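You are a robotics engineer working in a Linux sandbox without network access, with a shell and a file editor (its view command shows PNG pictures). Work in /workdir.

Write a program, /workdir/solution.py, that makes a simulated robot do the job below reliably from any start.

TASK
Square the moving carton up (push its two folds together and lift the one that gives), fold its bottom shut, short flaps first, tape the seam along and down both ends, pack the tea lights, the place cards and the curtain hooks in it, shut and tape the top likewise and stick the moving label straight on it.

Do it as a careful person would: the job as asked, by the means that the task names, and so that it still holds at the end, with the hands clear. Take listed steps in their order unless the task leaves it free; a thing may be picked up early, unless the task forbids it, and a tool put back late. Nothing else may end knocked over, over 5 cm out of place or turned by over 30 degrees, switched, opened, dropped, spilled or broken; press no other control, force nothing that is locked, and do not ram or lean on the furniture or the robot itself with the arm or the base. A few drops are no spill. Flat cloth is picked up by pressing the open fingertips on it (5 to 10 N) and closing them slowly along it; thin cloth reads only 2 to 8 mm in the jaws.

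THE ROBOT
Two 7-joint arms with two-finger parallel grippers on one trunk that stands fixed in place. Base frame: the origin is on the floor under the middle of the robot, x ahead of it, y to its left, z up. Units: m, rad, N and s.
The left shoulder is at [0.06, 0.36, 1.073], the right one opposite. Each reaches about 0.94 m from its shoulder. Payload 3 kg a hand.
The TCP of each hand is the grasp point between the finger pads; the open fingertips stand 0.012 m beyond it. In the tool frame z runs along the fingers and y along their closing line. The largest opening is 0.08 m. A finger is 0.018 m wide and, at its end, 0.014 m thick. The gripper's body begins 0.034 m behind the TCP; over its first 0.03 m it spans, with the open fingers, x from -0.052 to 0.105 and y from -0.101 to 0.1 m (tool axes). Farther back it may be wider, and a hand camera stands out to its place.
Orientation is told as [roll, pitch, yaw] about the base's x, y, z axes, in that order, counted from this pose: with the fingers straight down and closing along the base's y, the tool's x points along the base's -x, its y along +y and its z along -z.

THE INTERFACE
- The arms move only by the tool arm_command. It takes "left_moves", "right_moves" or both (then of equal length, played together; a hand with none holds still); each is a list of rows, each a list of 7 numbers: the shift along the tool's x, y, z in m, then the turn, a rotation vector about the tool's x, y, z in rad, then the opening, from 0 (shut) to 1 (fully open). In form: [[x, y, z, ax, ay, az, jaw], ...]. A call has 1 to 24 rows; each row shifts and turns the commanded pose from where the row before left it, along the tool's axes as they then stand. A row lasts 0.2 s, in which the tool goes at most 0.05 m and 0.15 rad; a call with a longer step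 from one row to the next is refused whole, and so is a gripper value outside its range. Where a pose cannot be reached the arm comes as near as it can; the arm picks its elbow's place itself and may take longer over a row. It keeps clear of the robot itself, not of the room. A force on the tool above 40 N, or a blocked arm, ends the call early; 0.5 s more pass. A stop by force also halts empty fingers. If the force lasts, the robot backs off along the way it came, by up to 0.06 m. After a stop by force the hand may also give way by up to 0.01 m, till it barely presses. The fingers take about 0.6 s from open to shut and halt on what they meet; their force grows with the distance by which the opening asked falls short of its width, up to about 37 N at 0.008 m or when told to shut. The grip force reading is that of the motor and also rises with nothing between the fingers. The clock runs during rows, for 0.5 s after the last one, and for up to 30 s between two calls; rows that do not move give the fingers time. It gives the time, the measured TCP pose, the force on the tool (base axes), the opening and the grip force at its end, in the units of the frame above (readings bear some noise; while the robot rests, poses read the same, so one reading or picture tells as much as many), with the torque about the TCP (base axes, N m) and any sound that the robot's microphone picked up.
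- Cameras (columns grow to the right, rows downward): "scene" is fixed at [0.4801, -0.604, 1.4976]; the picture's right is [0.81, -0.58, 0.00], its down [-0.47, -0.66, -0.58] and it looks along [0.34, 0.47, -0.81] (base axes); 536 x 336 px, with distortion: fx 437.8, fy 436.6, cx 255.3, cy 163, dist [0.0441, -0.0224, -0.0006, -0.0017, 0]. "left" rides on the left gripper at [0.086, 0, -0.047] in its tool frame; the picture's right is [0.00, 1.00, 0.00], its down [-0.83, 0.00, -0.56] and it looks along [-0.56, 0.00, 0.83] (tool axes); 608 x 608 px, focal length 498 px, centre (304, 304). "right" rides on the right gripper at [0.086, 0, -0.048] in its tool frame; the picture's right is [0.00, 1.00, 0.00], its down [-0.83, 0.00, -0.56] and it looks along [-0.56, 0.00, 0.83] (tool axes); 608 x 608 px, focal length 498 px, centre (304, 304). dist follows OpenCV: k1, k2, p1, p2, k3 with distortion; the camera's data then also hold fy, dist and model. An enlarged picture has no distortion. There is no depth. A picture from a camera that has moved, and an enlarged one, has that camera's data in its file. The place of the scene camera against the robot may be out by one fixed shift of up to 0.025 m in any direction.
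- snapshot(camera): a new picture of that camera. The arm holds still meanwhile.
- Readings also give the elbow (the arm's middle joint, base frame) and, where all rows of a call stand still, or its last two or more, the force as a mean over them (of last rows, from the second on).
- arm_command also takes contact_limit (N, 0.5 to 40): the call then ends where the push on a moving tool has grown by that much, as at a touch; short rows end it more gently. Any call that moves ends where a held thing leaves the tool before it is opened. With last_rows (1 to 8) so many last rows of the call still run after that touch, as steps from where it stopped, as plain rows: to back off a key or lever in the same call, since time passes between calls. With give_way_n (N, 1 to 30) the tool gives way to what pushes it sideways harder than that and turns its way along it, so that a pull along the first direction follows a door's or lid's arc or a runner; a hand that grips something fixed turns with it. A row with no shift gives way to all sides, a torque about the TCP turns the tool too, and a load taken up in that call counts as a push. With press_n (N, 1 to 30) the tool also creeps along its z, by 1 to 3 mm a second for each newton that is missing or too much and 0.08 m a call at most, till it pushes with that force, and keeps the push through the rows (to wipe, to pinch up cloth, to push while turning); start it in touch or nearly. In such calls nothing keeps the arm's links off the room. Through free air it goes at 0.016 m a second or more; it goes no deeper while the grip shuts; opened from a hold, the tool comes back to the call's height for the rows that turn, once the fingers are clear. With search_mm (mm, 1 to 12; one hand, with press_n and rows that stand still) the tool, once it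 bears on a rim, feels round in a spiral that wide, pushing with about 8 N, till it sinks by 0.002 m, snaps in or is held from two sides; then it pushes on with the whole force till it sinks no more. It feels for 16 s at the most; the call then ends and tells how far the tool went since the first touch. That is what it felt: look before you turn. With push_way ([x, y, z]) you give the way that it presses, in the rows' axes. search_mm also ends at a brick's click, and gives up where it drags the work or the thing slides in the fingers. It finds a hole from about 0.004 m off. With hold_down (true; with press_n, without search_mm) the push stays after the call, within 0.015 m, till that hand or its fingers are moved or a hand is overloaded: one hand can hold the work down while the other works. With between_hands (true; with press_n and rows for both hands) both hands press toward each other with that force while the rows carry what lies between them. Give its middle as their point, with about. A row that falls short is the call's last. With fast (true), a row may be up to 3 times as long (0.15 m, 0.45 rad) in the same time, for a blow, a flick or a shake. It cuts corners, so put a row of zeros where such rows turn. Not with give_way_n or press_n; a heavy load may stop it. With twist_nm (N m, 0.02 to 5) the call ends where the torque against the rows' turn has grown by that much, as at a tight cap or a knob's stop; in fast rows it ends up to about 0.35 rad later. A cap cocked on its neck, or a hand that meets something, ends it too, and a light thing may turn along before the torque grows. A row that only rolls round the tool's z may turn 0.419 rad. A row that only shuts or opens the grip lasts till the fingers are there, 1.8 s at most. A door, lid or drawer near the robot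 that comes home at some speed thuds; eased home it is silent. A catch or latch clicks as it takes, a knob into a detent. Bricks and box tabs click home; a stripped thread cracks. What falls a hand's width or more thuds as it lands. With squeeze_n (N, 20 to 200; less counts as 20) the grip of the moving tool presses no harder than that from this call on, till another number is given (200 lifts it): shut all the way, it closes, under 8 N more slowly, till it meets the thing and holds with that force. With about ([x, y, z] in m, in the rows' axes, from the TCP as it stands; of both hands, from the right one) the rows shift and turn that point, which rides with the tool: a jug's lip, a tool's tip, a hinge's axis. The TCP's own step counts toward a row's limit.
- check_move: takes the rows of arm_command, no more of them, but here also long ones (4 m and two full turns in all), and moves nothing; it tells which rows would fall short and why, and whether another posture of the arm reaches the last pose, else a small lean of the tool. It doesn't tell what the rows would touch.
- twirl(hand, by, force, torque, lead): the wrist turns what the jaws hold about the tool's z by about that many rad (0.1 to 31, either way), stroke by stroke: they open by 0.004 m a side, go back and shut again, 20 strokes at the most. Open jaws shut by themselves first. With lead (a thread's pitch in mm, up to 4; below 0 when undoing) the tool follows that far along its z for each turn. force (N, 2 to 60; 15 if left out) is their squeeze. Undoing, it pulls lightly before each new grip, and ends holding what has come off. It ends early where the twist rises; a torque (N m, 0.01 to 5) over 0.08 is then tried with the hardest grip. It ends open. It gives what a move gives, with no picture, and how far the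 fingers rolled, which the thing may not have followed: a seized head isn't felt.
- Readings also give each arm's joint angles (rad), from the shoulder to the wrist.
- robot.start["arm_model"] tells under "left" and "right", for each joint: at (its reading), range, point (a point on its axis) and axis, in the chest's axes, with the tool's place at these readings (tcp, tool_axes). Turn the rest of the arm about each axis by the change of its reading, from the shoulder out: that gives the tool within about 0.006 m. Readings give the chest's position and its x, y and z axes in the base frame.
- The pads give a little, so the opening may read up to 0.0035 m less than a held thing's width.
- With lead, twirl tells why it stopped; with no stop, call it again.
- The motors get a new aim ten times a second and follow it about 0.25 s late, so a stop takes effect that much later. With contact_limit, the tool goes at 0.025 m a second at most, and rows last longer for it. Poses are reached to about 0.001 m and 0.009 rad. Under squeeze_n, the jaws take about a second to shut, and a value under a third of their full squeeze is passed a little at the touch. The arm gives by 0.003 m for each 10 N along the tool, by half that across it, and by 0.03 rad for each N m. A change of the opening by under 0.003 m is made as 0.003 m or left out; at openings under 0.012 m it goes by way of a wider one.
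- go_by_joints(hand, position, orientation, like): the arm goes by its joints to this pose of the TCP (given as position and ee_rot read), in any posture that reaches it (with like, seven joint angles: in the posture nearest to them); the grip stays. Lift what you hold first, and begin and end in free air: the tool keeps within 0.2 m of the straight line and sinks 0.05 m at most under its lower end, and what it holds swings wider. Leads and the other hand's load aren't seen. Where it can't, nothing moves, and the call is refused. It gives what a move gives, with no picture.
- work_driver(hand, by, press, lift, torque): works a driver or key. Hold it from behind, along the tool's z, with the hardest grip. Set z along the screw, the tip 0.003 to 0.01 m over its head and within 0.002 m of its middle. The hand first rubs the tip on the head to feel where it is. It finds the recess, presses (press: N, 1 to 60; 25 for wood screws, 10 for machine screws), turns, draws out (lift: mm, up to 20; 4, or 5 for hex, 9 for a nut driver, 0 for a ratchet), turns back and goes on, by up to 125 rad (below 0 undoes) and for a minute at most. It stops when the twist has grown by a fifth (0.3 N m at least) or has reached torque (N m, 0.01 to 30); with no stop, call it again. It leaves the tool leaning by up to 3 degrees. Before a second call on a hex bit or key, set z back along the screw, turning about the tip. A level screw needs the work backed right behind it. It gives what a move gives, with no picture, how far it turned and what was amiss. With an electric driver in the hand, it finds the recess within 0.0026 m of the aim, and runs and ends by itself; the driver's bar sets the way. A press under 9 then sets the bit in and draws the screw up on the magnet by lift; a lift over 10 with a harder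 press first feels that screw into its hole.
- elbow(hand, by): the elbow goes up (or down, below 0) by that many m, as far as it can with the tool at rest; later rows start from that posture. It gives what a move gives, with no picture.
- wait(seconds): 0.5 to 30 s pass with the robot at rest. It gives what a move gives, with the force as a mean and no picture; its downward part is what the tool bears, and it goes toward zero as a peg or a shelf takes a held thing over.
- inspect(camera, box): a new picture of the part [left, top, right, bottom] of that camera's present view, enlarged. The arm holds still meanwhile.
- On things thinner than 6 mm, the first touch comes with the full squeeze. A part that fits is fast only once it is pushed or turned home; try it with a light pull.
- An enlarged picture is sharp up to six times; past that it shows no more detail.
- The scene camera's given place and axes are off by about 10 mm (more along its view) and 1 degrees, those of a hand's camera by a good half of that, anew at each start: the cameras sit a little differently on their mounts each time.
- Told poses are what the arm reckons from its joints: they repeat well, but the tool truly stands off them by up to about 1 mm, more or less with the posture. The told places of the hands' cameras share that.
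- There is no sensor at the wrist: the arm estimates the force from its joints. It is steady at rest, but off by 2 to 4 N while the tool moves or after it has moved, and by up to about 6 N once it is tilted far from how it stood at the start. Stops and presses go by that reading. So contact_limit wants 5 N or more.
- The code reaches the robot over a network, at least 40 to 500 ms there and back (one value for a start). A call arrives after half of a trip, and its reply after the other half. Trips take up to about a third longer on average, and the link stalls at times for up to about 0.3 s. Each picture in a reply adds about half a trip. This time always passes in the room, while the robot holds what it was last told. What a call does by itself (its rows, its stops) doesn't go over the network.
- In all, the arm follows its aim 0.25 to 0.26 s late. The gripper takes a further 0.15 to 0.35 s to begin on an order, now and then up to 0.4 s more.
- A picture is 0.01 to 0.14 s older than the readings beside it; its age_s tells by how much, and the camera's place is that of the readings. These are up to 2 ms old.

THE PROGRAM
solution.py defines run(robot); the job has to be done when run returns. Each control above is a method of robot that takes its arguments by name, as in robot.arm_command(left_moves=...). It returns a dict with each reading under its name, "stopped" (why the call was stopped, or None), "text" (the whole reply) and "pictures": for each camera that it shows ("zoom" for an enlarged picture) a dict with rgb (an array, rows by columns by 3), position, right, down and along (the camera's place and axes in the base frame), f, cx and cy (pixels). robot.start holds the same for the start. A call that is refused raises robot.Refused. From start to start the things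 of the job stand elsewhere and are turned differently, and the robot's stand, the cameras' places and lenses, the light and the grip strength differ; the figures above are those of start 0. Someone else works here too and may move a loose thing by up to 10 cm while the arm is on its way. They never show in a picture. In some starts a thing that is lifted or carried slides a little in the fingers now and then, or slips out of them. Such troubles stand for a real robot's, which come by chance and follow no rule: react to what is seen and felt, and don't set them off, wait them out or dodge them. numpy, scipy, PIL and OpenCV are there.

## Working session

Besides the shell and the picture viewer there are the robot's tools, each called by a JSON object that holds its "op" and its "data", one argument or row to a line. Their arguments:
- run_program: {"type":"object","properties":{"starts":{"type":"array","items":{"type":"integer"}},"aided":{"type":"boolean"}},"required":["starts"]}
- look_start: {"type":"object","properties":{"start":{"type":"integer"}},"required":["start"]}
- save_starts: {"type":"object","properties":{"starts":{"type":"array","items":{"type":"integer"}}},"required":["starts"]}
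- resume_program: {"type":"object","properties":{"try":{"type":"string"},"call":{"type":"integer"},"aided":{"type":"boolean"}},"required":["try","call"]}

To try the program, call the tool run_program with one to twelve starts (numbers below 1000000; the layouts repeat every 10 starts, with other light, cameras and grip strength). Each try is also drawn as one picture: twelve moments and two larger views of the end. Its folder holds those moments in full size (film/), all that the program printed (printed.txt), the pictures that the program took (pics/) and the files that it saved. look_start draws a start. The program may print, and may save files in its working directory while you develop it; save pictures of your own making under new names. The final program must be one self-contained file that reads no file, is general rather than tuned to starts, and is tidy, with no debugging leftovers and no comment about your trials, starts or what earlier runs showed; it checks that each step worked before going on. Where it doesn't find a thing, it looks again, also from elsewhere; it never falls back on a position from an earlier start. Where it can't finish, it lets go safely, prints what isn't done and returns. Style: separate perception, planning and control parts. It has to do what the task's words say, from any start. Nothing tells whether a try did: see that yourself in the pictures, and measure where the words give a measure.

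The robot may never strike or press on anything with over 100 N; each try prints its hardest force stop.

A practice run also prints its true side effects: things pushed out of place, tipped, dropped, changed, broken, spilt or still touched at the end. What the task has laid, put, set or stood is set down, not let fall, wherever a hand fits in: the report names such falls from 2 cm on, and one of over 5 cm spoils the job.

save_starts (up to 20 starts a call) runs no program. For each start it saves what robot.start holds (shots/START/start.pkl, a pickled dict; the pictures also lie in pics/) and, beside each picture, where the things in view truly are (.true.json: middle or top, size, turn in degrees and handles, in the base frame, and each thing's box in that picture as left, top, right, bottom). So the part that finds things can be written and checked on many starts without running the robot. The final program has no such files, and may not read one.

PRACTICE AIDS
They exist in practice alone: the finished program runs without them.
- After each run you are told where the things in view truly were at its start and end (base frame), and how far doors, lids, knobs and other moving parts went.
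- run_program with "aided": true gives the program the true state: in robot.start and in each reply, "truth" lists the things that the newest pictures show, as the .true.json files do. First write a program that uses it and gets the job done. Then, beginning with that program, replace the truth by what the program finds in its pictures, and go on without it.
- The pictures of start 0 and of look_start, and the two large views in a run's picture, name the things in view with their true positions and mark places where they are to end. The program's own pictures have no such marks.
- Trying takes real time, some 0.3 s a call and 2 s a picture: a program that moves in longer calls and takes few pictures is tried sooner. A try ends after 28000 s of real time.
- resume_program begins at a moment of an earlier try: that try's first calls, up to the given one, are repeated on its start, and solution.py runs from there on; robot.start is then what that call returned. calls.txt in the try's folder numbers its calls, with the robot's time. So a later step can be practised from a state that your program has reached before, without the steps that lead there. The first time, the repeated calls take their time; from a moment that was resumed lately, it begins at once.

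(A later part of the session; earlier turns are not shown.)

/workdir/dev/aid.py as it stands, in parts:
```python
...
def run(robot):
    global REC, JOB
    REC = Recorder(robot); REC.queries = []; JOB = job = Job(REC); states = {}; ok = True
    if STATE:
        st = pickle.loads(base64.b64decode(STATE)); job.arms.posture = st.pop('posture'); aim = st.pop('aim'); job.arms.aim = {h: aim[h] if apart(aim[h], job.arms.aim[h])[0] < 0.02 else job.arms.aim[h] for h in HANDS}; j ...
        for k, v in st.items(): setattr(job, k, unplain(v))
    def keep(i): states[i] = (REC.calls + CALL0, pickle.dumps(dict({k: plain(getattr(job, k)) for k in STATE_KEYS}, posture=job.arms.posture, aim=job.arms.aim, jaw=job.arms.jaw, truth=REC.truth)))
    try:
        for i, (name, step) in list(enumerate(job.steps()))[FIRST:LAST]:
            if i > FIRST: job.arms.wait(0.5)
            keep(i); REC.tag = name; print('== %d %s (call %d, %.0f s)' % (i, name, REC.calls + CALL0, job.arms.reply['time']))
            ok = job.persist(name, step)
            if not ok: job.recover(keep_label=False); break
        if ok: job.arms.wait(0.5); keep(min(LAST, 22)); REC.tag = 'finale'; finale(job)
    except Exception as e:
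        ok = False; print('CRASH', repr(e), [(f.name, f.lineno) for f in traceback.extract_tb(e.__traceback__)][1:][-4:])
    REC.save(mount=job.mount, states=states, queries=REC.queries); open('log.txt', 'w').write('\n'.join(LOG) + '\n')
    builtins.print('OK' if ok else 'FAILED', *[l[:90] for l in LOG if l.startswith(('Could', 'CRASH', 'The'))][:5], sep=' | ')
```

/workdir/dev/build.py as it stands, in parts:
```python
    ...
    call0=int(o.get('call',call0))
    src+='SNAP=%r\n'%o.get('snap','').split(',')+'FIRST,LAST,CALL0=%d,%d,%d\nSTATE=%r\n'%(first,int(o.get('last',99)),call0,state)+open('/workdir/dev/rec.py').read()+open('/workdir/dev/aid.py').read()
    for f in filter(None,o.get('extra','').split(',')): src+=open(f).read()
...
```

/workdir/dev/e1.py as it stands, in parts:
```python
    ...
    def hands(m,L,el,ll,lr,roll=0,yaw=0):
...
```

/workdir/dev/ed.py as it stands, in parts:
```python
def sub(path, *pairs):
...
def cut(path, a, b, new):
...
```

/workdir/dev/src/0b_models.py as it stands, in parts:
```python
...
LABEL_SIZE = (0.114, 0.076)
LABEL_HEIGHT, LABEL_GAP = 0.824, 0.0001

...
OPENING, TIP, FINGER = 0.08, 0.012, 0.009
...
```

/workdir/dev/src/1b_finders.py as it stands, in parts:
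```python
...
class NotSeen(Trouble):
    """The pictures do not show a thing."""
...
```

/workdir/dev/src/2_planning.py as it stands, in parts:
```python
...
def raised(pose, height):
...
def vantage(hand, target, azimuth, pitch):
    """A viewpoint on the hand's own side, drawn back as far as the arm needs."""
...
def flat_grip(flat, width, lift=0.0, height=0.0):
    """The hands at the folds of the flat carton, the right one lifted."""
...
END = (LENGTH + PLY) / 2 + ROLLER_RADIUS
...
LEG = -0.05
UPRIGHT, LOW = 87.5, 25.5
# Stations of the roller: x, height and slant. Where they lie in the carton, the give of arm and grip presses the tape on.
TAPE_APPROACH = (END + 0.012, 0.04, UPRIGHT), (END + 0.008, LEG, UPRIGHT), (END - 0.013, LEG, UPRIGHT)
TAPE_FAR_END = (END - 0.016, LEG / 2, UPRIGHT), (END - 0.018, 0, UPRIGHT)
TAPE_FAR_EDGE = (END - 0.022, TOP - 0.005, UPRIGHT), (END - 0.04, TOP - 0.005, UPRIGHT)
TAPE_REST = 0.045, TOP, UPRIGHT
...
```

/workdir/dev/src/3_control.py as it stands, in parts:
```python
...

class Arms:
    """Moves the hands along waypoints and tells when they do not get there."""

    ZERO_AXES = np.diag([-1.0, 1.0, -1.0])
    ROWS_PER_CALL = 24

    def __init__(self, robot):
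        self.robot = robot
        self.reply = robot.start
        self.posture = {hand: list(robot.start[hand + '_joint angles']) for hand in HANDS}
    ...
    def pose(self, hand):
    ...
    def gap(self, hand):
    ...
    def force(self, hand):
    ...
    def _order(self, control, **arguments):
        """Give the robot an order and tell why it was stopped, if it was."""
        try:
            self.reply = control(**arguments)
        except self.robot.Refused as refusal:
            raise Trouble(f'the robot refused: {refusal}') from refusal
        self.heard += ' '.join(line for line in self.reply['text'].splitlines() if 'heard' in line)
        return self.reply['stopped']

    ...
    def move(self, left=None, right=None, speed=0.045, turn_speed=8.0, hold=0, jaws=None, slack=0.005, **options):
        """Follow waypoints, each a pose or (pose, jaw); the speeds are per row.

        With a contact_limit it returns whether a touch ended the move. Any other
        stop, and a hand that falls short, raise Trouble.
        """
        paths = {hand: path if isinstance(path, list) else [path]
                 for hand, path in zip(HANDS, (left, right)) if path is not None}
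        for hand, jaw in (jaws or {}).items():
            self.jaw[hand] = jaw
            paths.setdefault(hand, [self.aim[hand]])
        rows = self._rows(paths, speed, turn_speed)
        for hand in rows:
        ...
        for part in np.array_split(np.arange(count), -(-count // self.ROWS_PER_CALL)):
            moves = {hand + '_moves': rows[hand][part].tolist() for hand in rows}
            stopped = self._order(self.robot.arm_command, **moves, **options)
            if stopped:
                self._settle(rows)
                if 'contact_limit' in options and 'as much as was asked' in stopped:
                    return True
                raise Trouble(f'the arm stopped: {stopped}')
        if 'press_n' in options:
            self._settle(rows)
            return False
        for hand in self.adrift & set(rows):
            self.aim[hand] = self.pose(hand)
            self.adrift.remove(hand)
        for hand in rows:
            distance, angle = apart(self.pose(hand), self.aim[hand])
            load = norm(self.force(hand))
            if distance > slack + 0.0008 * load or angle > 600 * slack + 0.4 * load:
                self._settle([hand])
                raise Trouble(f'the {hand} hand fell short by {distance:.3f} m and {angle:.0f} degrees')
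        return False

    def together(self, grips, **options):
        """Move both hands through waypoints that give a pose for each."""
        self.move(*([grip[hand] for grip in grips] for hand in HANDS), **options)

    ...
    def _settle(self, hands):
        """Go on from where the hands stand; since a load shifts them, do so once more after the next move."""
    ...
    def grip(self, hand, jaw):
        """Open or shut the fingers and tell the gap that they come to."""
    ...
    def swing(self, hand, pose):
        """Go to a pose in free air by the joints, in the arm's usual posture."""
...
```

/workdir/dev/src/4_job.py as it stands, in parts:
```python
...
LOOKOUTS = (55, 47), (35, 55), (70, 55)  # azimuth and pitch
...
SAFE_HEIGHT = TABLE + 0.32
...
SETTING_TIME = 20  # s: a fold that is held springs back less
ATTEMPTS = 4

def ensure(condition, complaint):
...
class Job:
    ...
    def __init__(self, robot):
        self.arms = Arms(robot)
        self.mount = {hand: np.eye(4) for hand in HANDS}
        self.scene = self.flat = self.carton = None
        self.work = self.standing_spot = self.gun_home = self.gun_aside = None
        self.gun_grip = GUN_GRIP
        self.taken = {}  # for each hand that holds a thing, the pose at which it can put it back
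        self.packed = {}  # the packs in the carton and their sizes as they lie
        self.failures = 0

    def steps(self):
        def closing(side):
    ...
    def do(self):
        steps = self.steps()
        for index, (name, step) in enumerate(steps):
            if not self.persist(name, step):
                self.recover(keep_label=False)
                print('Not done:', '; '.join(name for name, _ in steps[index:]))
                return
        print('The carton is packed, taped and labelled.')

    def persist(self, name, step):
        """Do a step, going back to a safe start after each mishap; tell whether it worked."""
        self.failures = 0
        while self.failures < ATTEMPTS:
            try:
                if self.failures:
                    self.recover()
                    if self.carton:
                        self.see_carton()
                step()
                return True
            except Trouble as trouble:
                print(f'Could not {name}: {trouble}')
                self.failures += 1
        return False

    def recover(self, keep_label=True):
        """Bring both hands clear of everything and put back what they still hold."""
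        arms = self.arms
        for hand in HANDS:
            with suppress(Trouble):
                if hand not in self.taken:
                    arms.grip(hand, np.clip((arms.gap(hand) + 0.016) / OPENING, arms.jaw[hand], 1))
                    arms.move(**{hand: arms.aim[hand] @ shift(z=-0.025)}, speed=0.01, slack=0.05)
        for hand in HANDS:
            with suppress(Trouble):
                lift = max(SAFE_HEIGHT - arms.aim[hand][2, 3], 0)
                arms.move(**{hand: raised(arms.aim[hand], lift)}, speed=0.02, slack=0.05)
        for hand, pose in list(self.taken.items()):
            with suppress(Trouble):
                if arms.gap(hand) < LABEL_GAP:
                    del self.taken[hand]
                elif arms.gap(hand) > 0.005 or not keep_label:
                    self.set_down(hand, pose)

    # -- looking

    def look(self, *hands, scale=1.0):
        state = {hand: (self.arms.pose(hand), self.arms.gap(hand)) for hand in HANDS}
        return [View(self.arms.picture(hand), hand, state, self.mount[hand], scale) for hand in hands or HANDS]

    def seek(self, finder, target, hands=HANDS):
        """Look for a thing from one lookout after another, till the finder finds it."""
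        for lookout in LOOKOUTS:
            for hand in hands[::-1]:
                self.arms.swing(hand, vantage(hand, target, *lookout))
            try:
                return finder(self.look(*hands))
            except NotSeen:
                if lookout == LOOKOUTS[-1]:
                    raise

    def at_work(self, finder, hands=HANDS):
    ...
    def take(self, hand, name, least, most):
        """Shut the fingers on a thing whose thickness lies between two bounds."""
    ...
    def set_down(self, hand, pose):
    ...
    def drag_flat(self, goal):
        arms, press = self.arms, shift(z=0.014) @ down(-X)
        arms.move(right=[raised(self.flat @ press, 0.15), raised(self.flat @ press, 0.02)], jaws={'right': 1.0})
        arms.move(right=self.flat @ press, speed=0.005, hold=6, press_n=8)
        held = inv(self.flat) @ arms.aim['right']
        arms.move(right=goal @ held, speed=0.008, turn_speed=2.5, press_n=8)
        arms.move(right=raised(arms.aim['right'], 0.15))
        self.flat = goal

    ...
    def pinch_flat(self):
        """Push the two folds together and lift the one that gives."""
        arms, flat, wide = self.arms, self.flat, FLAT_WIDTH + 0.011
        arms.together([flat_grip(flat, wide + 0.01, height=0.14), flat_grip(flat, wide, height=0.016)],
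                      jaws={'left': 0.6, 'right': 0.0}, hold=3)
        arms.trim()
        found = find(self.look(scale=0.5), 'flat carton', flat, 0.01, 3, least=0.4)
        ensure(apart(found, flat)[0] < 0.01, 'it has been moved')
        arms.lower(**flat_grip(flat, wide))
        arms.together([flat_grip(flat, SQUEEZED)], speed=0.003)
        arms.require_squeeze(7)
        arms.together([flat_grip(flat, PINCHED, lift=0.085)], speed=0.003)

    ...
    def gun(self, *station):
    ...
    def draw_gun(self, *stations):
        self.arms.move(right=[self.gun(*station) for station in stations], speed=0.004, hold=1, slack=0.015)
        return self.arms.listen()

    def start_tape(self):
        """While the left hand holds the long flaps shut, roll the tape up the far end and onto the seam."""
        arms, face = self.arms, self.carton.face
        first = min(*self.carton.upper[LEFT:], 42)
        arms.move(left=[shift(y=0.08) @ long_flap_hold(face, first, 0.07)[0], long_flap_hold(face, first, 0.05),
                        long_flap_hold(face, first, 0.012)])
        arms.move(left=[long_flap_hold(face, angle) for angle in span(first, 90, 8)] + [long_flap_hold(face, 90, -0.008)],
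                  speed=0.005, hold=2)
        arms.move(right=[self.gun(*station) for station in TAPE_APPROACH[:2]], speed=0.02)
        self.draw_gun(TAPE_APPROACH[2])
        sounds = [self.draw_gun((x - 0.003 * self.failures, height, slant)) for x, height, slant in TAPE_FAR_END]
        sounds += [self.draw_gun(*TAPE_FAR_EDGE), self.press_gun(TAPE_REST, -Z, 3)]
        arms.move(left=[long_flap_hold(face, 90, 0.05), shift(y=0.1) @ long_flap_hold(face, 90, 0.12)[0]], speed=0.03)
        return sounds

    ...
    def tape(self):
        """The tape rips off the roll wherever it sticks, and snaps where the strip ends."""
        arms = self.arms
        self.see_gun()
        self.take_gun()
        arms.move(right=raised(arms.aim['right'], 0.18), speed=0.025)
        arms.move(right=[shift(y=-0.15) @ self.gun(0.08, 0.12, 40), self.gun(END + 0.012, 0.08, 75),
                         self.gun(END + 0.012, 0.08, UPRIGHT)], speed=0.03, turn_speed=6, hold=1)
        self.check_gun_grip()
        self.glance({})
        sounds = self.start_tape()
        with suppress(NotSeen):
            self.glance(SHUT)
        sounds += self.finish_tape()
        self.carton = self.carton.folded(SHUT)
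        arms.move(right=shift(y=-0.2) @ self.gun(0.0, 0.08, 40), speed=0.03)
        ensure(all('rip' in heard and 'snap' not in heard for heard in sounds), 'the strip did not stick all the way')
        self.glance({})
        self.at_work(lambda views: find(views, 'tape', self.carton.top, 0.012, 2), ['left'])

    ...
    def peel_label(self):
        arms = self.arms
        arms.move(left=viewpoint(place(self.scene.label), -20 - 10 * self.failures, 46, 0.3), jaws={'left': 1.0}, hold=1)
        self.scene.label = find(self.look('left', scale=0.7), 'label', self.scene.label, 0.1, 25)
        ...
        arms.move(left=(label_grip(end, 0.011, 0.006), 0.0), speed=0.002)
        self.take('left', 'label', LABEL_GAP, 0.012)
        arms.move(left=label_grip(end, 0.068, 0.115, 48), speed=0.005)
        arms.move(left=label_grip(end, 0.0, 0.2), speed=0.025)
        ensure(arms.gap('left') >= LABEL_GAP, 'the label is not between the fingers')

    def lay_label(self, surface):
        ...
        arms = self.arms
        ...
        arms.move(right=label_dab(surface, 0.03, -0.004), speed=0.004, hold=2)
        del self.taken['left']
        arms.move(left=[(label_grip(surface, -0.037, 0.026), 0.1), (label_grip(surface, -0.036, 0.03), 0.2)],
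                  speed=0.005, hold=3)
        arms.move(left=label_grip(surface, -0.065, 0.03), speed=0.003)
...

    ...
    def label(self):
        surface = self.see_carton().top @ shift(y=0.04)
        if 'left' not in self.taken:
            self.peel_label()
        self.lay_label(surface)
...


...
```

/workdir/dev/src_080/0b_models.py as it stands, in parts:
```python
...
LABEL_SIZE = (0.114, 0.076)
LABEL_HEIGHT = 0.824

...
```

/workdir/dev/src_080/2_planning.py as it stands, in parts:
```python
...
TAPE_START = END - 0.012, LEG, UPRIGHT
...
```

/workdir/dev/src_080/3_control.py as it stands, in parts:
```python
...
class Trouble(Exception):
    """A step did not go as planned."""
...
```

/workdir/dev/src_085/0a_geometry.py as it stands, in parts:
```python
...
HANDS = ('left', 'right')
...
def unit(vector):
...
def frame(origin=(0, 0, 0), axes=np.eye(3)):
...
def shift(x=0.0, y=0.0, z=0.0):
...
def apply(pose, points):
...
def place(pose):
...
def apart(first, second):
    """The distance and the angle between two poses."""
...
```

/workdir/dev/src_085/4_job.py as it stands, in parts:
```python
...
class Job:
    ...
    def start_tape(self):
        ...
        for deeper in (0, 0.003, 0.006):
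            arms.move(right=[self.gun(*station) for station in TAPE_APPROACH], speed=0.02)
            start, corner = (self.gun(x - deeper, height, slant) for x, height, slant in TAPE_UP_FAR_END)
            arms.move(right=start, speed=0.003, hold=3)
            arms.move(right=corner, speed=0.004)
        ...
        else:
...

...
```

View /workdir/v/a.png

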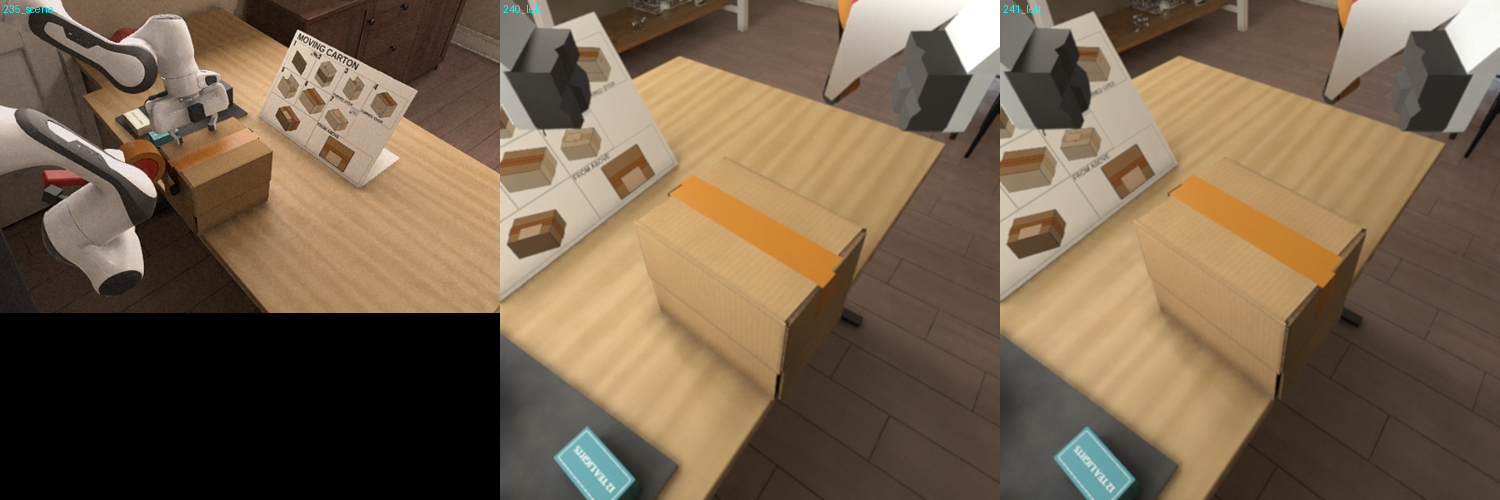

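```bash
cd /workdir; export OMP_NUM_THREADS=1 OPENBLAS_NUM_THREADS=1; python3 - <<'EOF'
exec(open('dev/ed.py').read())
sub('3_control.py',("""        if 'press_n' in options:
            self._settle(rows)
            return False
        for hand in self.adrift & set(rows):
            self.aim[hand] = self.pose(hand)
            self.adrift.remove(hand)
        for hand in rows:
            distance, angle = apart(self.pose(hand), self.aim[hand])
            load = norm(self.force(hand))
            if distance > slack + 0.0008 * load or angle > 600 * slack + 0.4 * load:
                self._settle([hand])
                raise Trouble(f'the {hand} hand fell short by {distance:.3f} m and {angle:.0f} degrees')
        return False
""","""        if 'press_n' in options:
            self._settle(rows)
        elif slack:
            for hand in rows:
                self._check_arrival(hand, slack)
        return False

    def _check_arrival(self, hand, slack):
        if hand in self.adrift:
            self.aim[hand] = self.pose(hand)
            self.adrift.remove(hand)
        distance, angle = apart(self.pose(hand), self.aim[hand])
        load = norm(self.force(hand))
        if distance > slack + 0.0008 * load or angle > 600 * slack + 0.4 * load:
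            self._settle([hand])
            raise Trouble(f'the {hand} hand fell short by {distance:.3f} m and {angle:.0f} degrees')
"""),("""        stop, and a hand that falls short, raise Trouble.""","""        stop raises Trouble, and so does a hand that falls short, unless the slack is None."""))
sub('4_job.py',("speed=0.004, hold=1, slack=0.015)","speed=0.004, hold=1, slack=None)"),
("        arms.move(right=shift(y=-0.2) @ self.gun(0.0, 0.08, 40), speed=0.03)\n","        arms.move(right=shift(y=-0.2) @ self.gun(0.0, 0.08, 40), speed=0.03, slack=0.02)\n        arms.swing('right', raised(arms.aim['right'], 0.02))\n"),
("        arms.move(right=[self.gun(*station) for station in TAPE_APPROACH[:2]], speed=0.02)\n        self.draw_gun(TAPE_APPROACH[2])\n","        arms.move(right=[self.gun(*station) for station in TAPE_APPROACH], speed=0.02)\n        self.draw_gun(TAPE_START)\n"))
sub('2_planning.py',("(END + 0.008, LEG, UPRIGHT), (END - 0.013, LEG, UPRIGHT)\n","(END + 0.008, LEG, UPRIGHT)\nTAPE_START = END - 0.013, LEG, UPRIGHT\n"))
EOF
cat dev/src/1a_views.py | sed -n 1,235p
```

```text
# ---------------------------------------------------------------------------
# Perception: laying the edges of a model onto pictures
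# ---------------------------------------------------------------------------

# Each colour as the logarithms of red and of blue against green, and the level of green.
PALETTE = {'teal': (-0.40, 0.03, 135), 'white': (0.04, -0.11, 215), 'yellow': (0.16, -0.85, 200),
           'dark': (0.04, -0.04, 80), 'brown': (0.24, -0.36, 135), 'red': (0.90, -0.15, 80), 'orange': (0.45, -0.70, 125)}


@lru_cache(maxsize=None)
def box_edges(size, step=0.004):
    """Points along the edges of a box, each with a second point a little farther along."""
    half, pairs = np.array(size) / 2, []
    for axis in range(3):
        count = min(int(size[axis] / step), 60)
        along = np.outer((np.arange(count) + 0.5) / max(count, 1) * 2 - 1, np.eye(3)[axis])
        for signs in itertools.product((-1, 1), repeat=2):
            points = (np.insert(signs, axis, 0) + along) * half
            pairs.append(np.stack([points, points + 0.001 * np.eye(3)[axis]], axis=1))
    return np.vstack(pairs)


def ring(pose, radius):
    """The same for a circle round the z axis of a pose."""
    angles = np.linspace(0, 360, int(1600 * radius), endpoint=False)[:, None] + (0, 1)
    return apply(pose, np.stack([radius * cos(angles), radius * sin(angles), 0 * angles], axis=-1))


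def line(first, last):
    """The same for a straight line."""
    points = np.linspace(first, last, max(2, round(norm(np.subtract(last, first)) / 0.004 + 0.1)))
    return np.stack([points, points + 0.001 * unit(points[-1] - points[0])], axis=1)


@dataclass
class Shape:
    """The edges that a thing shows, the boxes that may hide them, and points that have its colour."""

    edges: np.ndarray
    solids: list
    colour: str = None
    spots: np.ndarray = None

    @classmethod
    def of(cls, boxes, *lines, **paint):
        return cls(np.vstack([apply(box.pose, box_edges(box.size)) for box in boxes] + list(lines)), boxes, **paint)

    def at(self, pose):
        return Shape(apply(pose, self.edges), [Box(pose @ box.pose, box.size) for box in self.solids],
                     self.colour, self.colour and apply(pose, self.spots))


class View:
    """A picture of a hand's camera, with the place that it was taken from."""

    DIRECTIONS = 12

    def __init__(self, picture, hand, hands, mount, scale=1.0):
        self.hand = hand
        self.rgb = cv2.resize(np.ascontiguousarray(picture['rgb'], np.uint8), None, fx=scale, fy=scale,
                              interpolation=cv2.INTER_AREA)
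        self.f, self.centre = scale * picture['f'], scale * np.array([picture['cx'], picture['cy']]) - 0.5
        axes = np.column_stack([picture[name] for name in ('right', 'down', 'along')])
        self.told = frame(picture['position'], Rotation.from_matrix(axes).as_matrix())
        self.remount(mount)
        self.robot = [Box(box.pose, tuple(np.add(box.size, 0.006))) for state in hands.values()
                      for box in hand_boxes(*state) if box.distance(place(self.told)) > 0.02]
        self.tones = cv2.GaussianBlur(np.log(self.rgb.astype(np.float32) + 20), (0, 0), 0.7)
        self._edge_maps = {}

    def remount(self, mount):
        self.pose = self.told @ mount
        self.inverse = inv(self.pose)
        self.eye = place(self.pose)

    def pixels(self, points):
        local = apply(self.inverse, points)
        return self.centre + self.f * local[..., :2] / np.maximum(local[..., 2:], 1e-3)

    def rays(self, pixels):
        """The directions of pixels, in the camera's axes."""
        return unit(np.insert((np.reshape(pixels, (-1, 2)) - self.centre) / self.f, 2, 1, axis=1))

    def clear_of(self, points, solids):
        """Which points have none of the solids before them."""
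        clear = np.ones(len(points), bool)
        for box in solids:
            inverse, half = inv(box.pose), np.array(box.size)[:, None] / 2 - 0.00015
            start = apply(inverse, points[clear]).T
            way = apply(inverse, self.eye)[:, None] - start + 1e-12
            first, second = (-half - start) / way, (half - start) / way
            enter, leave = np.minimum(first, second).max(axis=0), np.maximum(first, second).min(axis=0)
            clear[clear] = np.maximum(enter, 0) >= np.minimum(leave, 1)
        return clear

    @cached_property
    def free(self):
        """The pixels that show no hand and are not at the picture's rim."""
        mask = np.zeros(self.rgb.shape[:2], np.uint8)
        mask[4:-4, 4:-4] = 1
        for box in self.robot:
            points = apply(box.pose, box_edges(box.size)[:, 0])
            points = points[apply(self.inverse, points)[:, 2] > 0.02]
            if len(points):
                cv2.fillConvexPoly(mask, cv2.convexHull(self.pixels(points).astype(np.int32)), 0)
        return mask > 0

    def lookup(self, pixels):
        """The rows and columns of pixels; those outside the picture go to its rim."""
        columns, rows = np.moveaxis(np.clip(np.rint(pixels), 0, np.array(self.rgb.shape[1::-1]) - 1).astype(int), -1, 0)
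        return rows, columns

    def sees(self, points, solids=()):
        """Which points lie in the picture with no solid and no hand before them."""
        seen = self.free[self.lookup(self.pixels(points))]
        seen[seen] = self.clear_of(points[seen], solids)
        return seen

    @cached_property
    def colours(self):
        """For each pixel the number of the nearest colour of the palette."""
        red, green, blue = np.moveaxis(np.log(cv2.GaussianBlur(self.rgb, (0, 0), 1.5).astype(np.float32) + 5), -1, 0)
        return np.argmin([(red - green - r) ** 2 + (blue - green - b) ** 2 + 0.2 * (green - float(np.log(level))) ** 2
                          for r, b, level in PALETTE.values()], axis=0).astype(np.uint8)

    def coloured(self, points, colour):
        where = self.lookup(self.pixels(points))
        return (self.colours[where] == list(PALETTE).index(colour)) & self.free[where]

    def sample(self, image, pixels):
        pixels = np.asarray(pixels, np.float32)
        grid = pixels.reshape(len(pixels), -1, 2)
        values = cv2.remap(image, grid, None, cv2.INTER_LINEAR, borderMode=cv2.BORDER_REPLICATE)
        return values.reshape(*pixels.shape[:-1], -1)

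    def edge_maps(self, blur):
        """For each direction, how much more plainly than by chance the pixels lie near an edge across it.

        To save memory, the maps hold hundredths in bytes, and the more blurred ones every second pixel.
        """
        if blur not in self._edge_maps:
            tones, every, maps = cv2.GaussianBlur(self.tones, (0, 0), 0.8), 1 if blur < 3 else 2, []
            gx, gy = (cv2.Sobel(tones, -1, *order) / 8 for order in ((1, 0), (0, 1)))
            xx, xy, yy = (np.einsum('ijk,ijk->ij', a, b) for a, b in ((gx, gx), (gx, gy), (gy, gy)))
            for angle in np.arange(self.DIRECTIONS) * 180 / self.DIRECTIONS:
                c, s = float(cos(angle)), float(sin(angle))
                across = np.maximum(c * c * xx + 2 * c * s * xy + s * s * yy, 0)
                strength = np.maximum(np.sqrt(across) - 1.5 * np.sqrt(np.maximum(xx + yy - across, 0)) - 0.006, 0)
                plain = self.free * strength / (strength + 0.03)
                excess = (cv2.GaussianBlur(plain, (0, 0), blur) - cv2.blur(plain, (12 * blur + 1,) * 2)) * blur ** 0.5
                maps.append(np.rint(np.clip(100 * excess * self.free, -127, 127)[::every, ::every]).astype(np.int8))
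            self._edge_maps[blur] = np.stack(maps), every
        return self._edge_maps[blur]

    def agreement(self, edges, blur):
        """How well each edge point lies on an edge of the picture."""
        (maps, every), pixels = self.edge_maps(blur), self.pixels(edges)
        along = pixels[..., 1, :] - pixels[..., 0, :]
        direction = np.rint(np.arctan2(-along[..., 0], along[..., 1]) * self.DIRECTIONS / np.pi).astype(int)
        rows, columns = self.lookup(pixels[..., 0, :] + (every - 1) / 2)
        return maps[direction % self.DIRECTIONS, rows // every, columns // every] / 100

    def nearest_edges(self, edges, reach):
        """For each edge point a pixel on the picture's edge within reach, the way across it and its plainness."""
        pixels, ahead = self.pixels(edges).swapaxes(0, 1)
        along = unit(ahead - pixels + 1e-9)
        across, offsets = along[:, ::-1] * (1, -1), np.arange(-reach - 2, reach + 2.1, 0.5)
        tones = sum(self.sample(self.tones, (pixels + step * along)[:, None] + offsets[:, None] * across[:, None])
                    for step in (-2, -1, 0, 1, 2)) / 5
        slope = norm(tones[:, 2:] - tones[:, :-2], axis=-1)
        before, middle, after = slope[:, :-2], slope[:, 1:-1], slope[:, 2:]
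        plainness = np.maximum(middle - 0.012, 0)
        plainness = (middle >= before) * (middle > after) * plainness / (plainness + 0.03)
        best = np.arange(len(edges)), np.argmax(plainness * np.exp(-(offsets[2:-2] / reach) ** 2), axis=1)
        fraction = (after - before)[best] / np.maximum((2 * middle - before - after)[best], 1e-6) / 4
        found = offsets[2:-2][best[1]] + np.clip(fraction, -0.25, 0.25)
        return pixels + found[:, None] * across, across, plainness[best]


def shown(view, shape, others):
    return view.sees(shape.edges[:, 0], [*shape.solids, *others])


def changed(points, changes):
    """Points after each of some changes of pose, in portions."""
    for part in np.array_split(changes, len(changes) * points.size // 100000 + 1):
        moved = points.reshape(-1, 3) @ part[:, :3, :3].swapaxes(1, 2) + part[:, None, :3, 3]
        yield moved.reshape(len(part), *points.shape)


def cover(views, shape, changes):
    """How many of a shape's spots show its colour after each change of its pose."""
    return np.concatenate([sum(view.coloured(spots, shape.colour).sum(axis=1) for view in views)
                           for spots in changed(shape.spots, changes)])


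def search(views, shape, changes, blur, count=120):
    """How well a shape's edges agree with the pictures after each change of its pose."""
    scores, edges = np.zeros(len(changes)), shape.edges[::len(shape.edges) // count + 1]
    for view in views:
        outer = edges[view.clear_of(edges[:, 0], shape.solids)]
        scores += np.concatenate([view.agreement(moved, blur).sum(axis=1) for moved in changed(outer, changes)])
    return scores


def slides(pose, reach, step, turn, turn_step):
    """Changes that slide a pose over the table and turn it about the vertical."""
    spots = [spot for spot in itertools.product(span(-reach, reach, step), repeat=2) if np.hypot(*spot) < reach + step]
    turns = np.array([frame(place(pose)) @ rz(angle) @ frame(-place(pose)) for angle in span(-turn, turn, turn_step)])
    changes = np.repeat(turns[None], len(spots), axis=0)
    changes[:, :, :2, 3] += np.array(spots)[:, None]
    return changes.reshape(-1, 4, 4)


def slid(pose, values):
    """A pose shifted over the table and turned about the vertical."""
    return frame(place(pose) + (*values[:2], 0), rz(values[2])[:3, :3] @ pose[:3, :3])


def merit(views, shape, others, blur):
    """How well a shape agrees with the pictures; an edge that does not show counts against it."""
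    return sum((view.agreement(shape.edges[shown(view, shape, others)], blur) - 0.1).sum() for view in views)


def support(views, shape, others):
    """The share of a shape's edges in view that the pictures bear out."""
    hits = []
    for view in views:
        edges = shape.edges[shown(view, shape, others)]
        if len(edges):
            found, _, plainness = view.nearest_edges(edges, 2)
            hits.extend(plainness * (norm(found - view.pixels(edges[:, 0]), axis=1) < 1.5))
    return np.sum(hits) / (len(hits) + 20)
```

```bash
cd /workdir; cat runs/0[78]*/log.txt | grep -o "the arm stopped: .*\['" | cut -c1-170 | sort | uniq -c | sort -rn | head; grep -h "!!" runs/085_start7*/log.txt | cut -c1-210
```

```text
      2 the arm stopped: stopped in row 5 (right hand): the held thing left the tool; the commanded pose is now the measured one ['
      1 the arm stopped: stopped in row 8 (right hand): the held thing left the tool; the commanded pose is now the measured one ['
      1 the arm stopped: stopped in row 5 (left hand): the force on the tool passed its limit at 40 N (the readings are from after the stop); the commanded po ['
      1 the arm stopped: stopped in row 4 (right hand): the held thing left the tool; the commanded pose is now the measured one ['
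      1 the arm stopped: stopped in row 2 (right hand): the arm was blocked; the commanded pose is now the measured one ['
      1 the arm stopped: stopped in row 1 (left hand): the force on the tool passed its limit at 40 N (the readings are from after the stop); the commanded po ['
   !! #229 the arm stopped: stopped in row 5 (right hand): the held thing left the tool; the commanded pose is now the measured one ['stow:1874', 'pack:1894'] [ 0.1 -0.5 -0.4  2.3 -0.2  1.3 -0.2] [0.5 0.9 0.1 1
   !! #297 the fingers missed the curtain hooks ['take:1510', 'pick:1852', 'bring_near:1863'] [-0.6  1.1  0.9  1.7 -0.6  0.6 -1. ] [ 0.8 -0.6 -0.8  2.1 -0.3  1.4 -0.8]
   !! #328 the arm stopped: stopped in row 5 (right hand): the held thing left the tool; the commanded pose is now the measured one ['stow:1874', 'pack:1894'] [ 0.1 -0.5 -0.4  2.3 -0.2  1.3 -0.2] [ 1.2  1.  -0.
   !! #502 the robot refused: it found no way there; nothing moved ['_order:1247', 'swing:1348', 'finale:2118'] [ 0.6 -0.   0.1  1.7  0.   1.2 -0.3] [ 0.9 -0.6 -0.8  2.1 -0.3  1.4 -0.8]
   !! #241 something is in the way of the hand ['lower:1320', 'pick:1851', 'pack:1893'] [ 0.1 -0.5 -0.4  2.3 -0.2  1.3 -0.2] [ 1.2  1.  -0.8  1.7  1.2  0.8  1.9]
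   !! #387 the arm stopped: stopped in row 4 (right hand): the held thing left the tool; the commanded pose is now the measured one ['tape:1756'] [ 0.4  0.   0.3  1.7  0.   1.3 -0.3] [-0.5  0.8 -0.   1.5  0.2  
   !! #487 the robot refused: it found no way there; nothing moved ['_order:1247', 'swing:1348', 'finale:2118'] [ 0.5  0.   0.2  1.7  0.   1.3 -0.3] [ 1.  -0.8 -0.9  2.1 -0.5  1.4 -0.7]
   !! #53 it has been moved ['pinch_flat:1562', 'square_up:1590'] [ 0.4  1.1  0.3  1.2 -0.2  0.8 -0.8] [ 2.2 -1.3 -2.1  1.4 -0.9  1.1  1.6]
   !! #437 the robot refused: it found no way there; nothing moved ['_order:1247', 'swing:1348', 'finale:2118'] [ 0.6  0.   0.1  1.7  0.   1.3 -0.3] [ 1.  -0.7 -0.9  2.1 -0.4  1.4 -0.7]
   !! #443 the robot refused: it found no way there; nothing moved ['_order:1247', 'swing:1348', 'finale:2118'] [ 0.   0.2  0.8  1.5 -0.1  1.3 -0.1] [ 0.9 -0.6 -1.   2.  -0.4  1.4 -0.9]
   !! #53 it has been moved ['pinch_flat:1562', 'square_up:1590'] [ 0.4  0.8  0.3  1.7 -0.2  0.5 -0.6] [ 0.5  1.1 -0.8  1.5  1.1  1.2  0.6]
   !! #66 it has been moved ['pinch_flat:1562', 'square_up:1590'] [ 0.3  0.8  0.3  1.7 -0.3  0.5 -0.5] [ 0.4  1.1 -0.8  1.5  1.   1.1  0.6]
   !! #274 the fingers missed the place cards ['take:1510', 'pick:1852', 'pack:1893'] [-0.1 -0.5 -0.2  2.3 -0.1  1.3 -0.3] [ 1.2  1.3 -0.8  1.2  1.2  1.   1.8]
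   !! #454 the label is not between the fingers ['peel_label:1912', 'label:1940'] [ 0.4  0.5 -0.1  1.7 -0.6  0.3 -0.7] [ 1.  -0.7 -0.9  2.1 -0.4  1.4 -0.7]
   !! #54 it has been moved ['pinch_flat:1562', 'square_up:1590'] [ 0.7  1.1  0.1  1.1 -0.   0.8 -0.8] [ 2.1 -0.8 -2.5  1.8 -0.4  0.7  1.3]
   !! #86 it has been moved ['pinch_flat:1562', 'square_up:1590'] [ 0.7  1.1  0.2  1.1 -0.   0.8 -0.8] [ 2.2 -0.8 -2.6  1.8 -0.4  0.7  1.3]
   !! #292 the right hand cannot get at the tea lights ['grasp:1838', 'pick:1849', 'pack:1893'] [ 0.2 -0.5 -0.5  2.3 -0.2  1.3 -0.1] [0.4 0.8 0.1 1.4 0.1 1.2 0.5]
   !! #522 the robot refused: it found no way there; nothing moved ['_order:1247', 'swing:1348', 'finale:2118'] [ 0.1  0.1  0.7  1.7 -0.   1.3 -0.2] [ 0.8 -0.6 -0.9  2.1 -0.3  1.4 -0.9]
   !! #45 the arm stopped: stopped in row 2 (right hand): the arm was blocked; the commanded pose is now the measured one ['drag_flat:1537', 'make_room:1551'] [ 0.3  0.3  0.5  1.7 -0.1  1.  -0.1] [ 0.5  0.8 -0.
   !! #146 the arm stopped: stopped in row 8 (right hand): the held thing left the tool; the commanded pose is now the measured one ['tape:1756'] [ 0.5 -0.   0.2  1.8  0.   1.2 -0.3] [-0.4  0.5 -0.   1.7  0.1  
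   !! #161 the robot refused: it found no way there; nothing moved ['_order:1247', 'swing:1348', 'seek:1476'] [ 0.5 -0.   0.2  1.8  0.   1.2 -0.3] [-1.1  0.5  0.8  1.4 -0.3  1.4 -1. ]
   !! #178 the robot refused: it found no way there; nothing moved ['_order:1247', 'swing:1348', 'seek:1476'] [ 0.5 -0.   0.2  1.8  0.   1.2 -0.3] [-1.1  0.5  0.7  1.4 -0.3  1.4 -1. ]
   !! #195 the robot refused: it found no way there; nothing moved ['_order:1247', 'swing:1348', 'seek:1476'] [ 0.5 -0.   0.2  1.8  0.   1.2 -0.3] [-1.1  0.5  0.8  1.4 -0.3  1.4 -1. ]
   !! #442 the robot refused: it found no way there; nothing moved ['_order:1247', 'swing:1348', 'finale:2118'] [ 0.7 -0.   0.   1.7  0.   1.3 -0.3] [ 1.  -0.7 -0.9  2.1 -0.4  1.4 -0.7]
```

```bash
cd /workdir; export OMP_NUM_THREADS=1 OPENBLAS_NUM_THREADS=1; cat dev/src/0a_geometry.py | sed -n 1,45p; python3 - <<'EOF'
exec(open('dev/ed.py').read())
sub('3_control.py',("""class Arms:
""","""class OutOfReach(Trouble):
    \"\"\"The robot refused a move.\"\"\"


class Slipped(Trouble):
    \"\"\"A held thing left the fingers.\"\"\"


class Arms:
"""),("raise Trouble(f'the robot refused: {refusal}') from refusal","raise OutOfReach(f'the robot refused: {refusal}') from refusal"),
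("""                    return True
                raise Trouble(f'the arm stopped: {stopped}')""","""                    return True
                raise (Slipped if 'left the tool' in stopped else Trouble)(f'the arm stopped: {stopped}')"""))
sub('0b_models.py',("LABEL_HEIGHT, LABEL_GAP = 0.824, 0.0001","LABEL_HEIGHT = 0.824"))
sub('4_job.py',("ATTEMPTS = 4","ATTEMPTS = 6"),
("        self.failures = 0\n\n    def steps","        self.has_label = False\n        self.failures = 0\n\n    def steps"),
("                self.recover(keep_label=False)\n","                self.give_up()\n"),
("""                self.failures += 1
        return False
""","""                self.failures += 1
                self.has_label &= not isinstance(trouble, Slipped)
        return False
"""),
("""        for lookout in LOOKOUTS:
            for hand in hands[::-1]:
                self.arms.swing(hand, vantage(hand, target, *lookout))
            try:
                return finder(self.look(*hands))
            except NotSeen:
                if lookout == LOOKOUTS[-1]:
                    raise
""","""        complaint = 'no lookout is within reach'
        for lookout in LOOKOUTS:
            try:
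                with suppress(OutOfReach):
                    for hand in hands[::-1]:
                        self.arms.swing(hand, vantage(hand, target, *lookout))
                    return finder(self.look(*hands))
            except NotSeen as miss:
                complaint = str(miss)
        raise NotSeen(complaint)
"""),
("""        arms.move(right=[raised(self.flat @ press, 0.15), raised(self.flat @ press, 0.02)], jaws={'right': 1.0})
""","""        arms.swing('right', raised(self.flat @ press, 0.15))
        arms.move(right=raised(self.flat @ press, 0.02), jaws={'right': 1.0})
"""),
("        arms.move(right=raised(arms.aim['right'], 0.15))\n        self.flat = goal","        arms.move(right=raised(arms.aim['right'], 0.15), speed=0.02)\n        self.flat = goal"),
("""        arms.together([flat_grip(flat, wide + 0.01, height=0.14), flat_grip(flat, wide, height=0.016)],
                      jaws={'left': 0.6, 'right': 0.0}, hold=3)
""","""        for hand, pose in flat_grip(flat, wide + 0.01, height=0.14).items():
            arms.swing(hand, pose)
        arms.together([flat_grip(flat, wide, height=0.016)], speed=0.03, jaws={'left': 0.6, 'right': 0.0}, hold=3)
"""),
("""0.01, 3, least=0.4)
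        ensure(apart(found, flat)[0] < 0.01, 'it has been moved')""","""0.01, 3, least=0.28)
        ensure(abs(apply(inv(flat), place(found))[1]) < 0.007, 'it has been moved')"""),
("        self.take('left', 'label', LABEL_GAP, 0.012)\n","        self.take('left', 'label', 0.0001, 0.012)\n        self.has_label = True\n"),
("        ensure(arms.gap('left') >= LABEL_GAP, 'the label is not between the fingers')\n",""),
("        del self.taken['left']\n","        del self.taken['left']\n        self.has_label = False\n"),
("        if 'left' not in self.taken:\n            self.peel_label()","        if not self.has_label:\n            self.peel_label()"))
cut('4_job.py','    def recover(','    # -- looking','''    def recover(self):
        """Bring both hands clear of everything and put back what they still hold, except for the label."""
        arms = self.arms
        for hand in HANDS:
            with suppress(Trouble):
                if norm(arms.force(hand)) > 15:
                    arms.move(**{hand: frame(0.01 * unit(arms.force(hand))) @ arms.aim[hand]}, speed=0.005, slack=None)
            with suppress(Trouble):
                if hand not in self.taken:
                    arms.grip(hand, np.clip((arms.gap(hand) + 0.016) / OPENING, arms.jaw[hand], 1))
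                    arms.move(**{hand: arms.aim[hand] @ shift(z=-0.025)}, speed=0.01, slack=0.05)
        for hand in HANDS:
            with suppress(Trouble):
                lift = max(SAFE_HEIGHT - arms.aim[hand][2, 3], 0)
                arms.move(**{hand: raised(arms.aim[hand], lift)}, speed=0.02, slack=0.05)
        for hand, pose in list(self.taken.items()):
            with suppress(Trouble):
                if arms.gap(hand) > 0.005:
                    self.set_down(hand, pose)
                elif not self.has_label:
                    del self.taken[hand]

    def give_up(self):
        self.recover()
        for hand, pose in list(self.taken.items()):
            with suppress(Trouble):
                self.set_down(hand, pose)

''')
s=open('dev/aid.py').read().replace("job.recover(keep_label=False)","job.give_up()"); open('dev/aid.py','w').write(s)
EOF
cat dev/t40.py; grep -n "q\[" runs/085_start7*/log.txt | grep open_and_stand | awk -F: '{print $1}' | uniq -c; for f in runs/085_start7*/log.txt; do grep "flat carton" $f | tail -1 | cut -c1-90; grep "open_and_stand" $f | sed -n 3p | cut -c1-220; done
```

```text
"""Erect a moving carton, tape its bottom, pack it, tape its top and label it.

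Parts: geometry, perception (what is where), planning (hand poses for each
step), control (arm motion) and the job, which looks, acts and checks in turn.
Lengths are in m and angles in degrees; poses are 4 x 4 matrices in the base frame.
"""
import itertools
from contextlib import suppress
from dataclasses import dataclass, replace
from functools import cached_property, lru_cache, partial

import cv2
import numpy as np
from numpy.linalg import inv, norm
from scipy.optimize import least_squares
from scipy.spatial.transform import Rotation


class Trouble(Exception):
    """A step did not go as planned."""


# ---------------------------------------------------------------------------
# Geometry
# ---------------------------------------------------------------------------

X, Y, Z = np.eye(3)
HANDS = ('left', 'right')
SIDE = {'left': 1, 'right': -1}


def sin(degrees):
    return np.sin(np.radians(degrees))


def cos(degrees):
    return np.cos(np.radians(degrees))


def wrap(degrees, period=360):
    return (degrees + period / 2) % period - period / 2


def unit(vector):
    vector = np.asarray(vector, float)
exec(open('dev/scn.py').read())
for k in range(10):
    S,F=scene(k); old=S.table_edge
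    for edge in (old, 0.605 if k==4 else 0.556):
        S.table_edge=edge
        G=plan_flat_place(F,S); W=plan_work_place(S); P=plan_standing_spot(W,S)
        g=flat_grip(G,0.394)
        s=lambda M:'(%.3f %.3f|%3.0f)'%(*place(M)[:2],heading(M))
        print(k,'edge %.3f'%edge,'flat',s(F),'->',s(G),'hands in %.3f %.3f'%(g['left'][0,3]-edge,g['right'][0,3]-edge),'m %.3f'%min(flat_margins(G,S)),'work',s(W),'spot',s(P))
      9 runs/085_start71/log.txt
      9 runs/085_start72/log.txt
      9 runs/085_start73/log.txt
      9 runs/085_start74/log.txt
      9 runs/085_start76/log.txt
      9 runs/085_start77/log.txt
      9 runs/085_start78/log.txt
      9 runs/085_start79/log.txt
  flat carton p20,21 r0.01 s0.56 moved (-5 1 0.2) err (-4 0 0.1)
   #61 open_and_stand:1573  l F[ 2 14 -4] e[2 5 1] l q[ 0.  1.5 1.2 1.1 0.6 0.6 -2.1] r F[-1 -9 -3] e[-1 -6  0] r q[ 1.9 -1.3 -2.  1.7 0.4 1.2 1.1] 
  flat carton p20,21 r0.01 s0.49 moved (5 2 0.3) err (6 2 0.0)
   #60 open_and_stand:1573  l F[-3 13  2] e[1 6 2] l q[ 0.1 1.6 1.3 1.2 0.8 0.3 -2.3] r F[  4 -15  -3] e[ 1 -7  0] r q[ 1.7 -1.4 -2.  1.6 0.2 1.4 1.2] 
  flat carton p24,25 r0.01 s0.48 moved (1 1 0.2) err (1 2 -0.0)
   #73 open_and_stand:1573  l F[-1 18  3] e[2 6 2] l q[-0.1 1.6 1.3 1.2 0.7 0.4 -2.2] r F[ 6 -9 -4] e[ 1 -7  0] r q[ 2.1 -1.4 -2.  1.3 0.3 1.5 1.2] 
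  flat carton p20,21 r0.01 s0.49 moved (-7 -0 -0.4) err (-5 1 -0.1)
   #60 open_and_stand:1573  l F[ 2 12 -2] e[1 5 1] l q[ 0.1 1.6 1.3 1.1 0.8 0.3 -2.3] r F[  4 -14  -1] e[ 1 -7  1] r q[-0.3 1.1 -0.4 1.3 1.4 2.2 0.7] 
  flat carton p28,29 r0.01 s0.51 moved (-5 0 0.6) err (-5 1 0.9)
   #86 open_and_stand:1573  l F[-6  8 -4] e[0 5 1] l q[ 0.1 0.9 0.6 1.6 2.1 0.7 -2.9] r F[  5 -10  -2] e[ 2 -7  1] r q[-0.1 1.1 -0.3 1.1 1.4 2.1 0.8] 
  flat carton p36,37 r0.01 s0.49 moved (6 -1 0.6) err (7 -1 0.1)
   #121 open_and_stand:1573  l F[ 0 12 -2] e[2 5 1] l q[ 0.1 1.6 1.3 1.2 0.7 0.3 -2.2] r F[  1 -12   4] e[ 0 -7  1] r q[ 1.8 -1.2 -2.1 1.6 0.4 1.5 1. ] 
  flat carton p20,21 r0.01 s0.54 moved (-2 0 0.2) err (-3 -1 0.1)
   #68 open_and_stand:1573  l F[ 0 12 -3] e[3 6 3] l q[-0.  1.5 1.2 1.1 0.6 0.7 -2. ] r F[  3 -12   0] e[ 1 -6  1] r q[-0.  0.9 -0.4 1.6 1.6 1.9 0.6] 
  flat carton p24,25 r0.01 s0.46 moved (-5 0 0.3) err (-3 1 0.8)
   #75 open_and_stand:1573  l F[-4 15  2] e[2 6 2] l q[-0.1 1.5 1.2 1.1 0.6 0.6 -2.1] r F[  1 -10  -1] e[ 0 -6  0] r q[-0.1 1. -0.2 1.3 1.5 1.8 0.8] 
```

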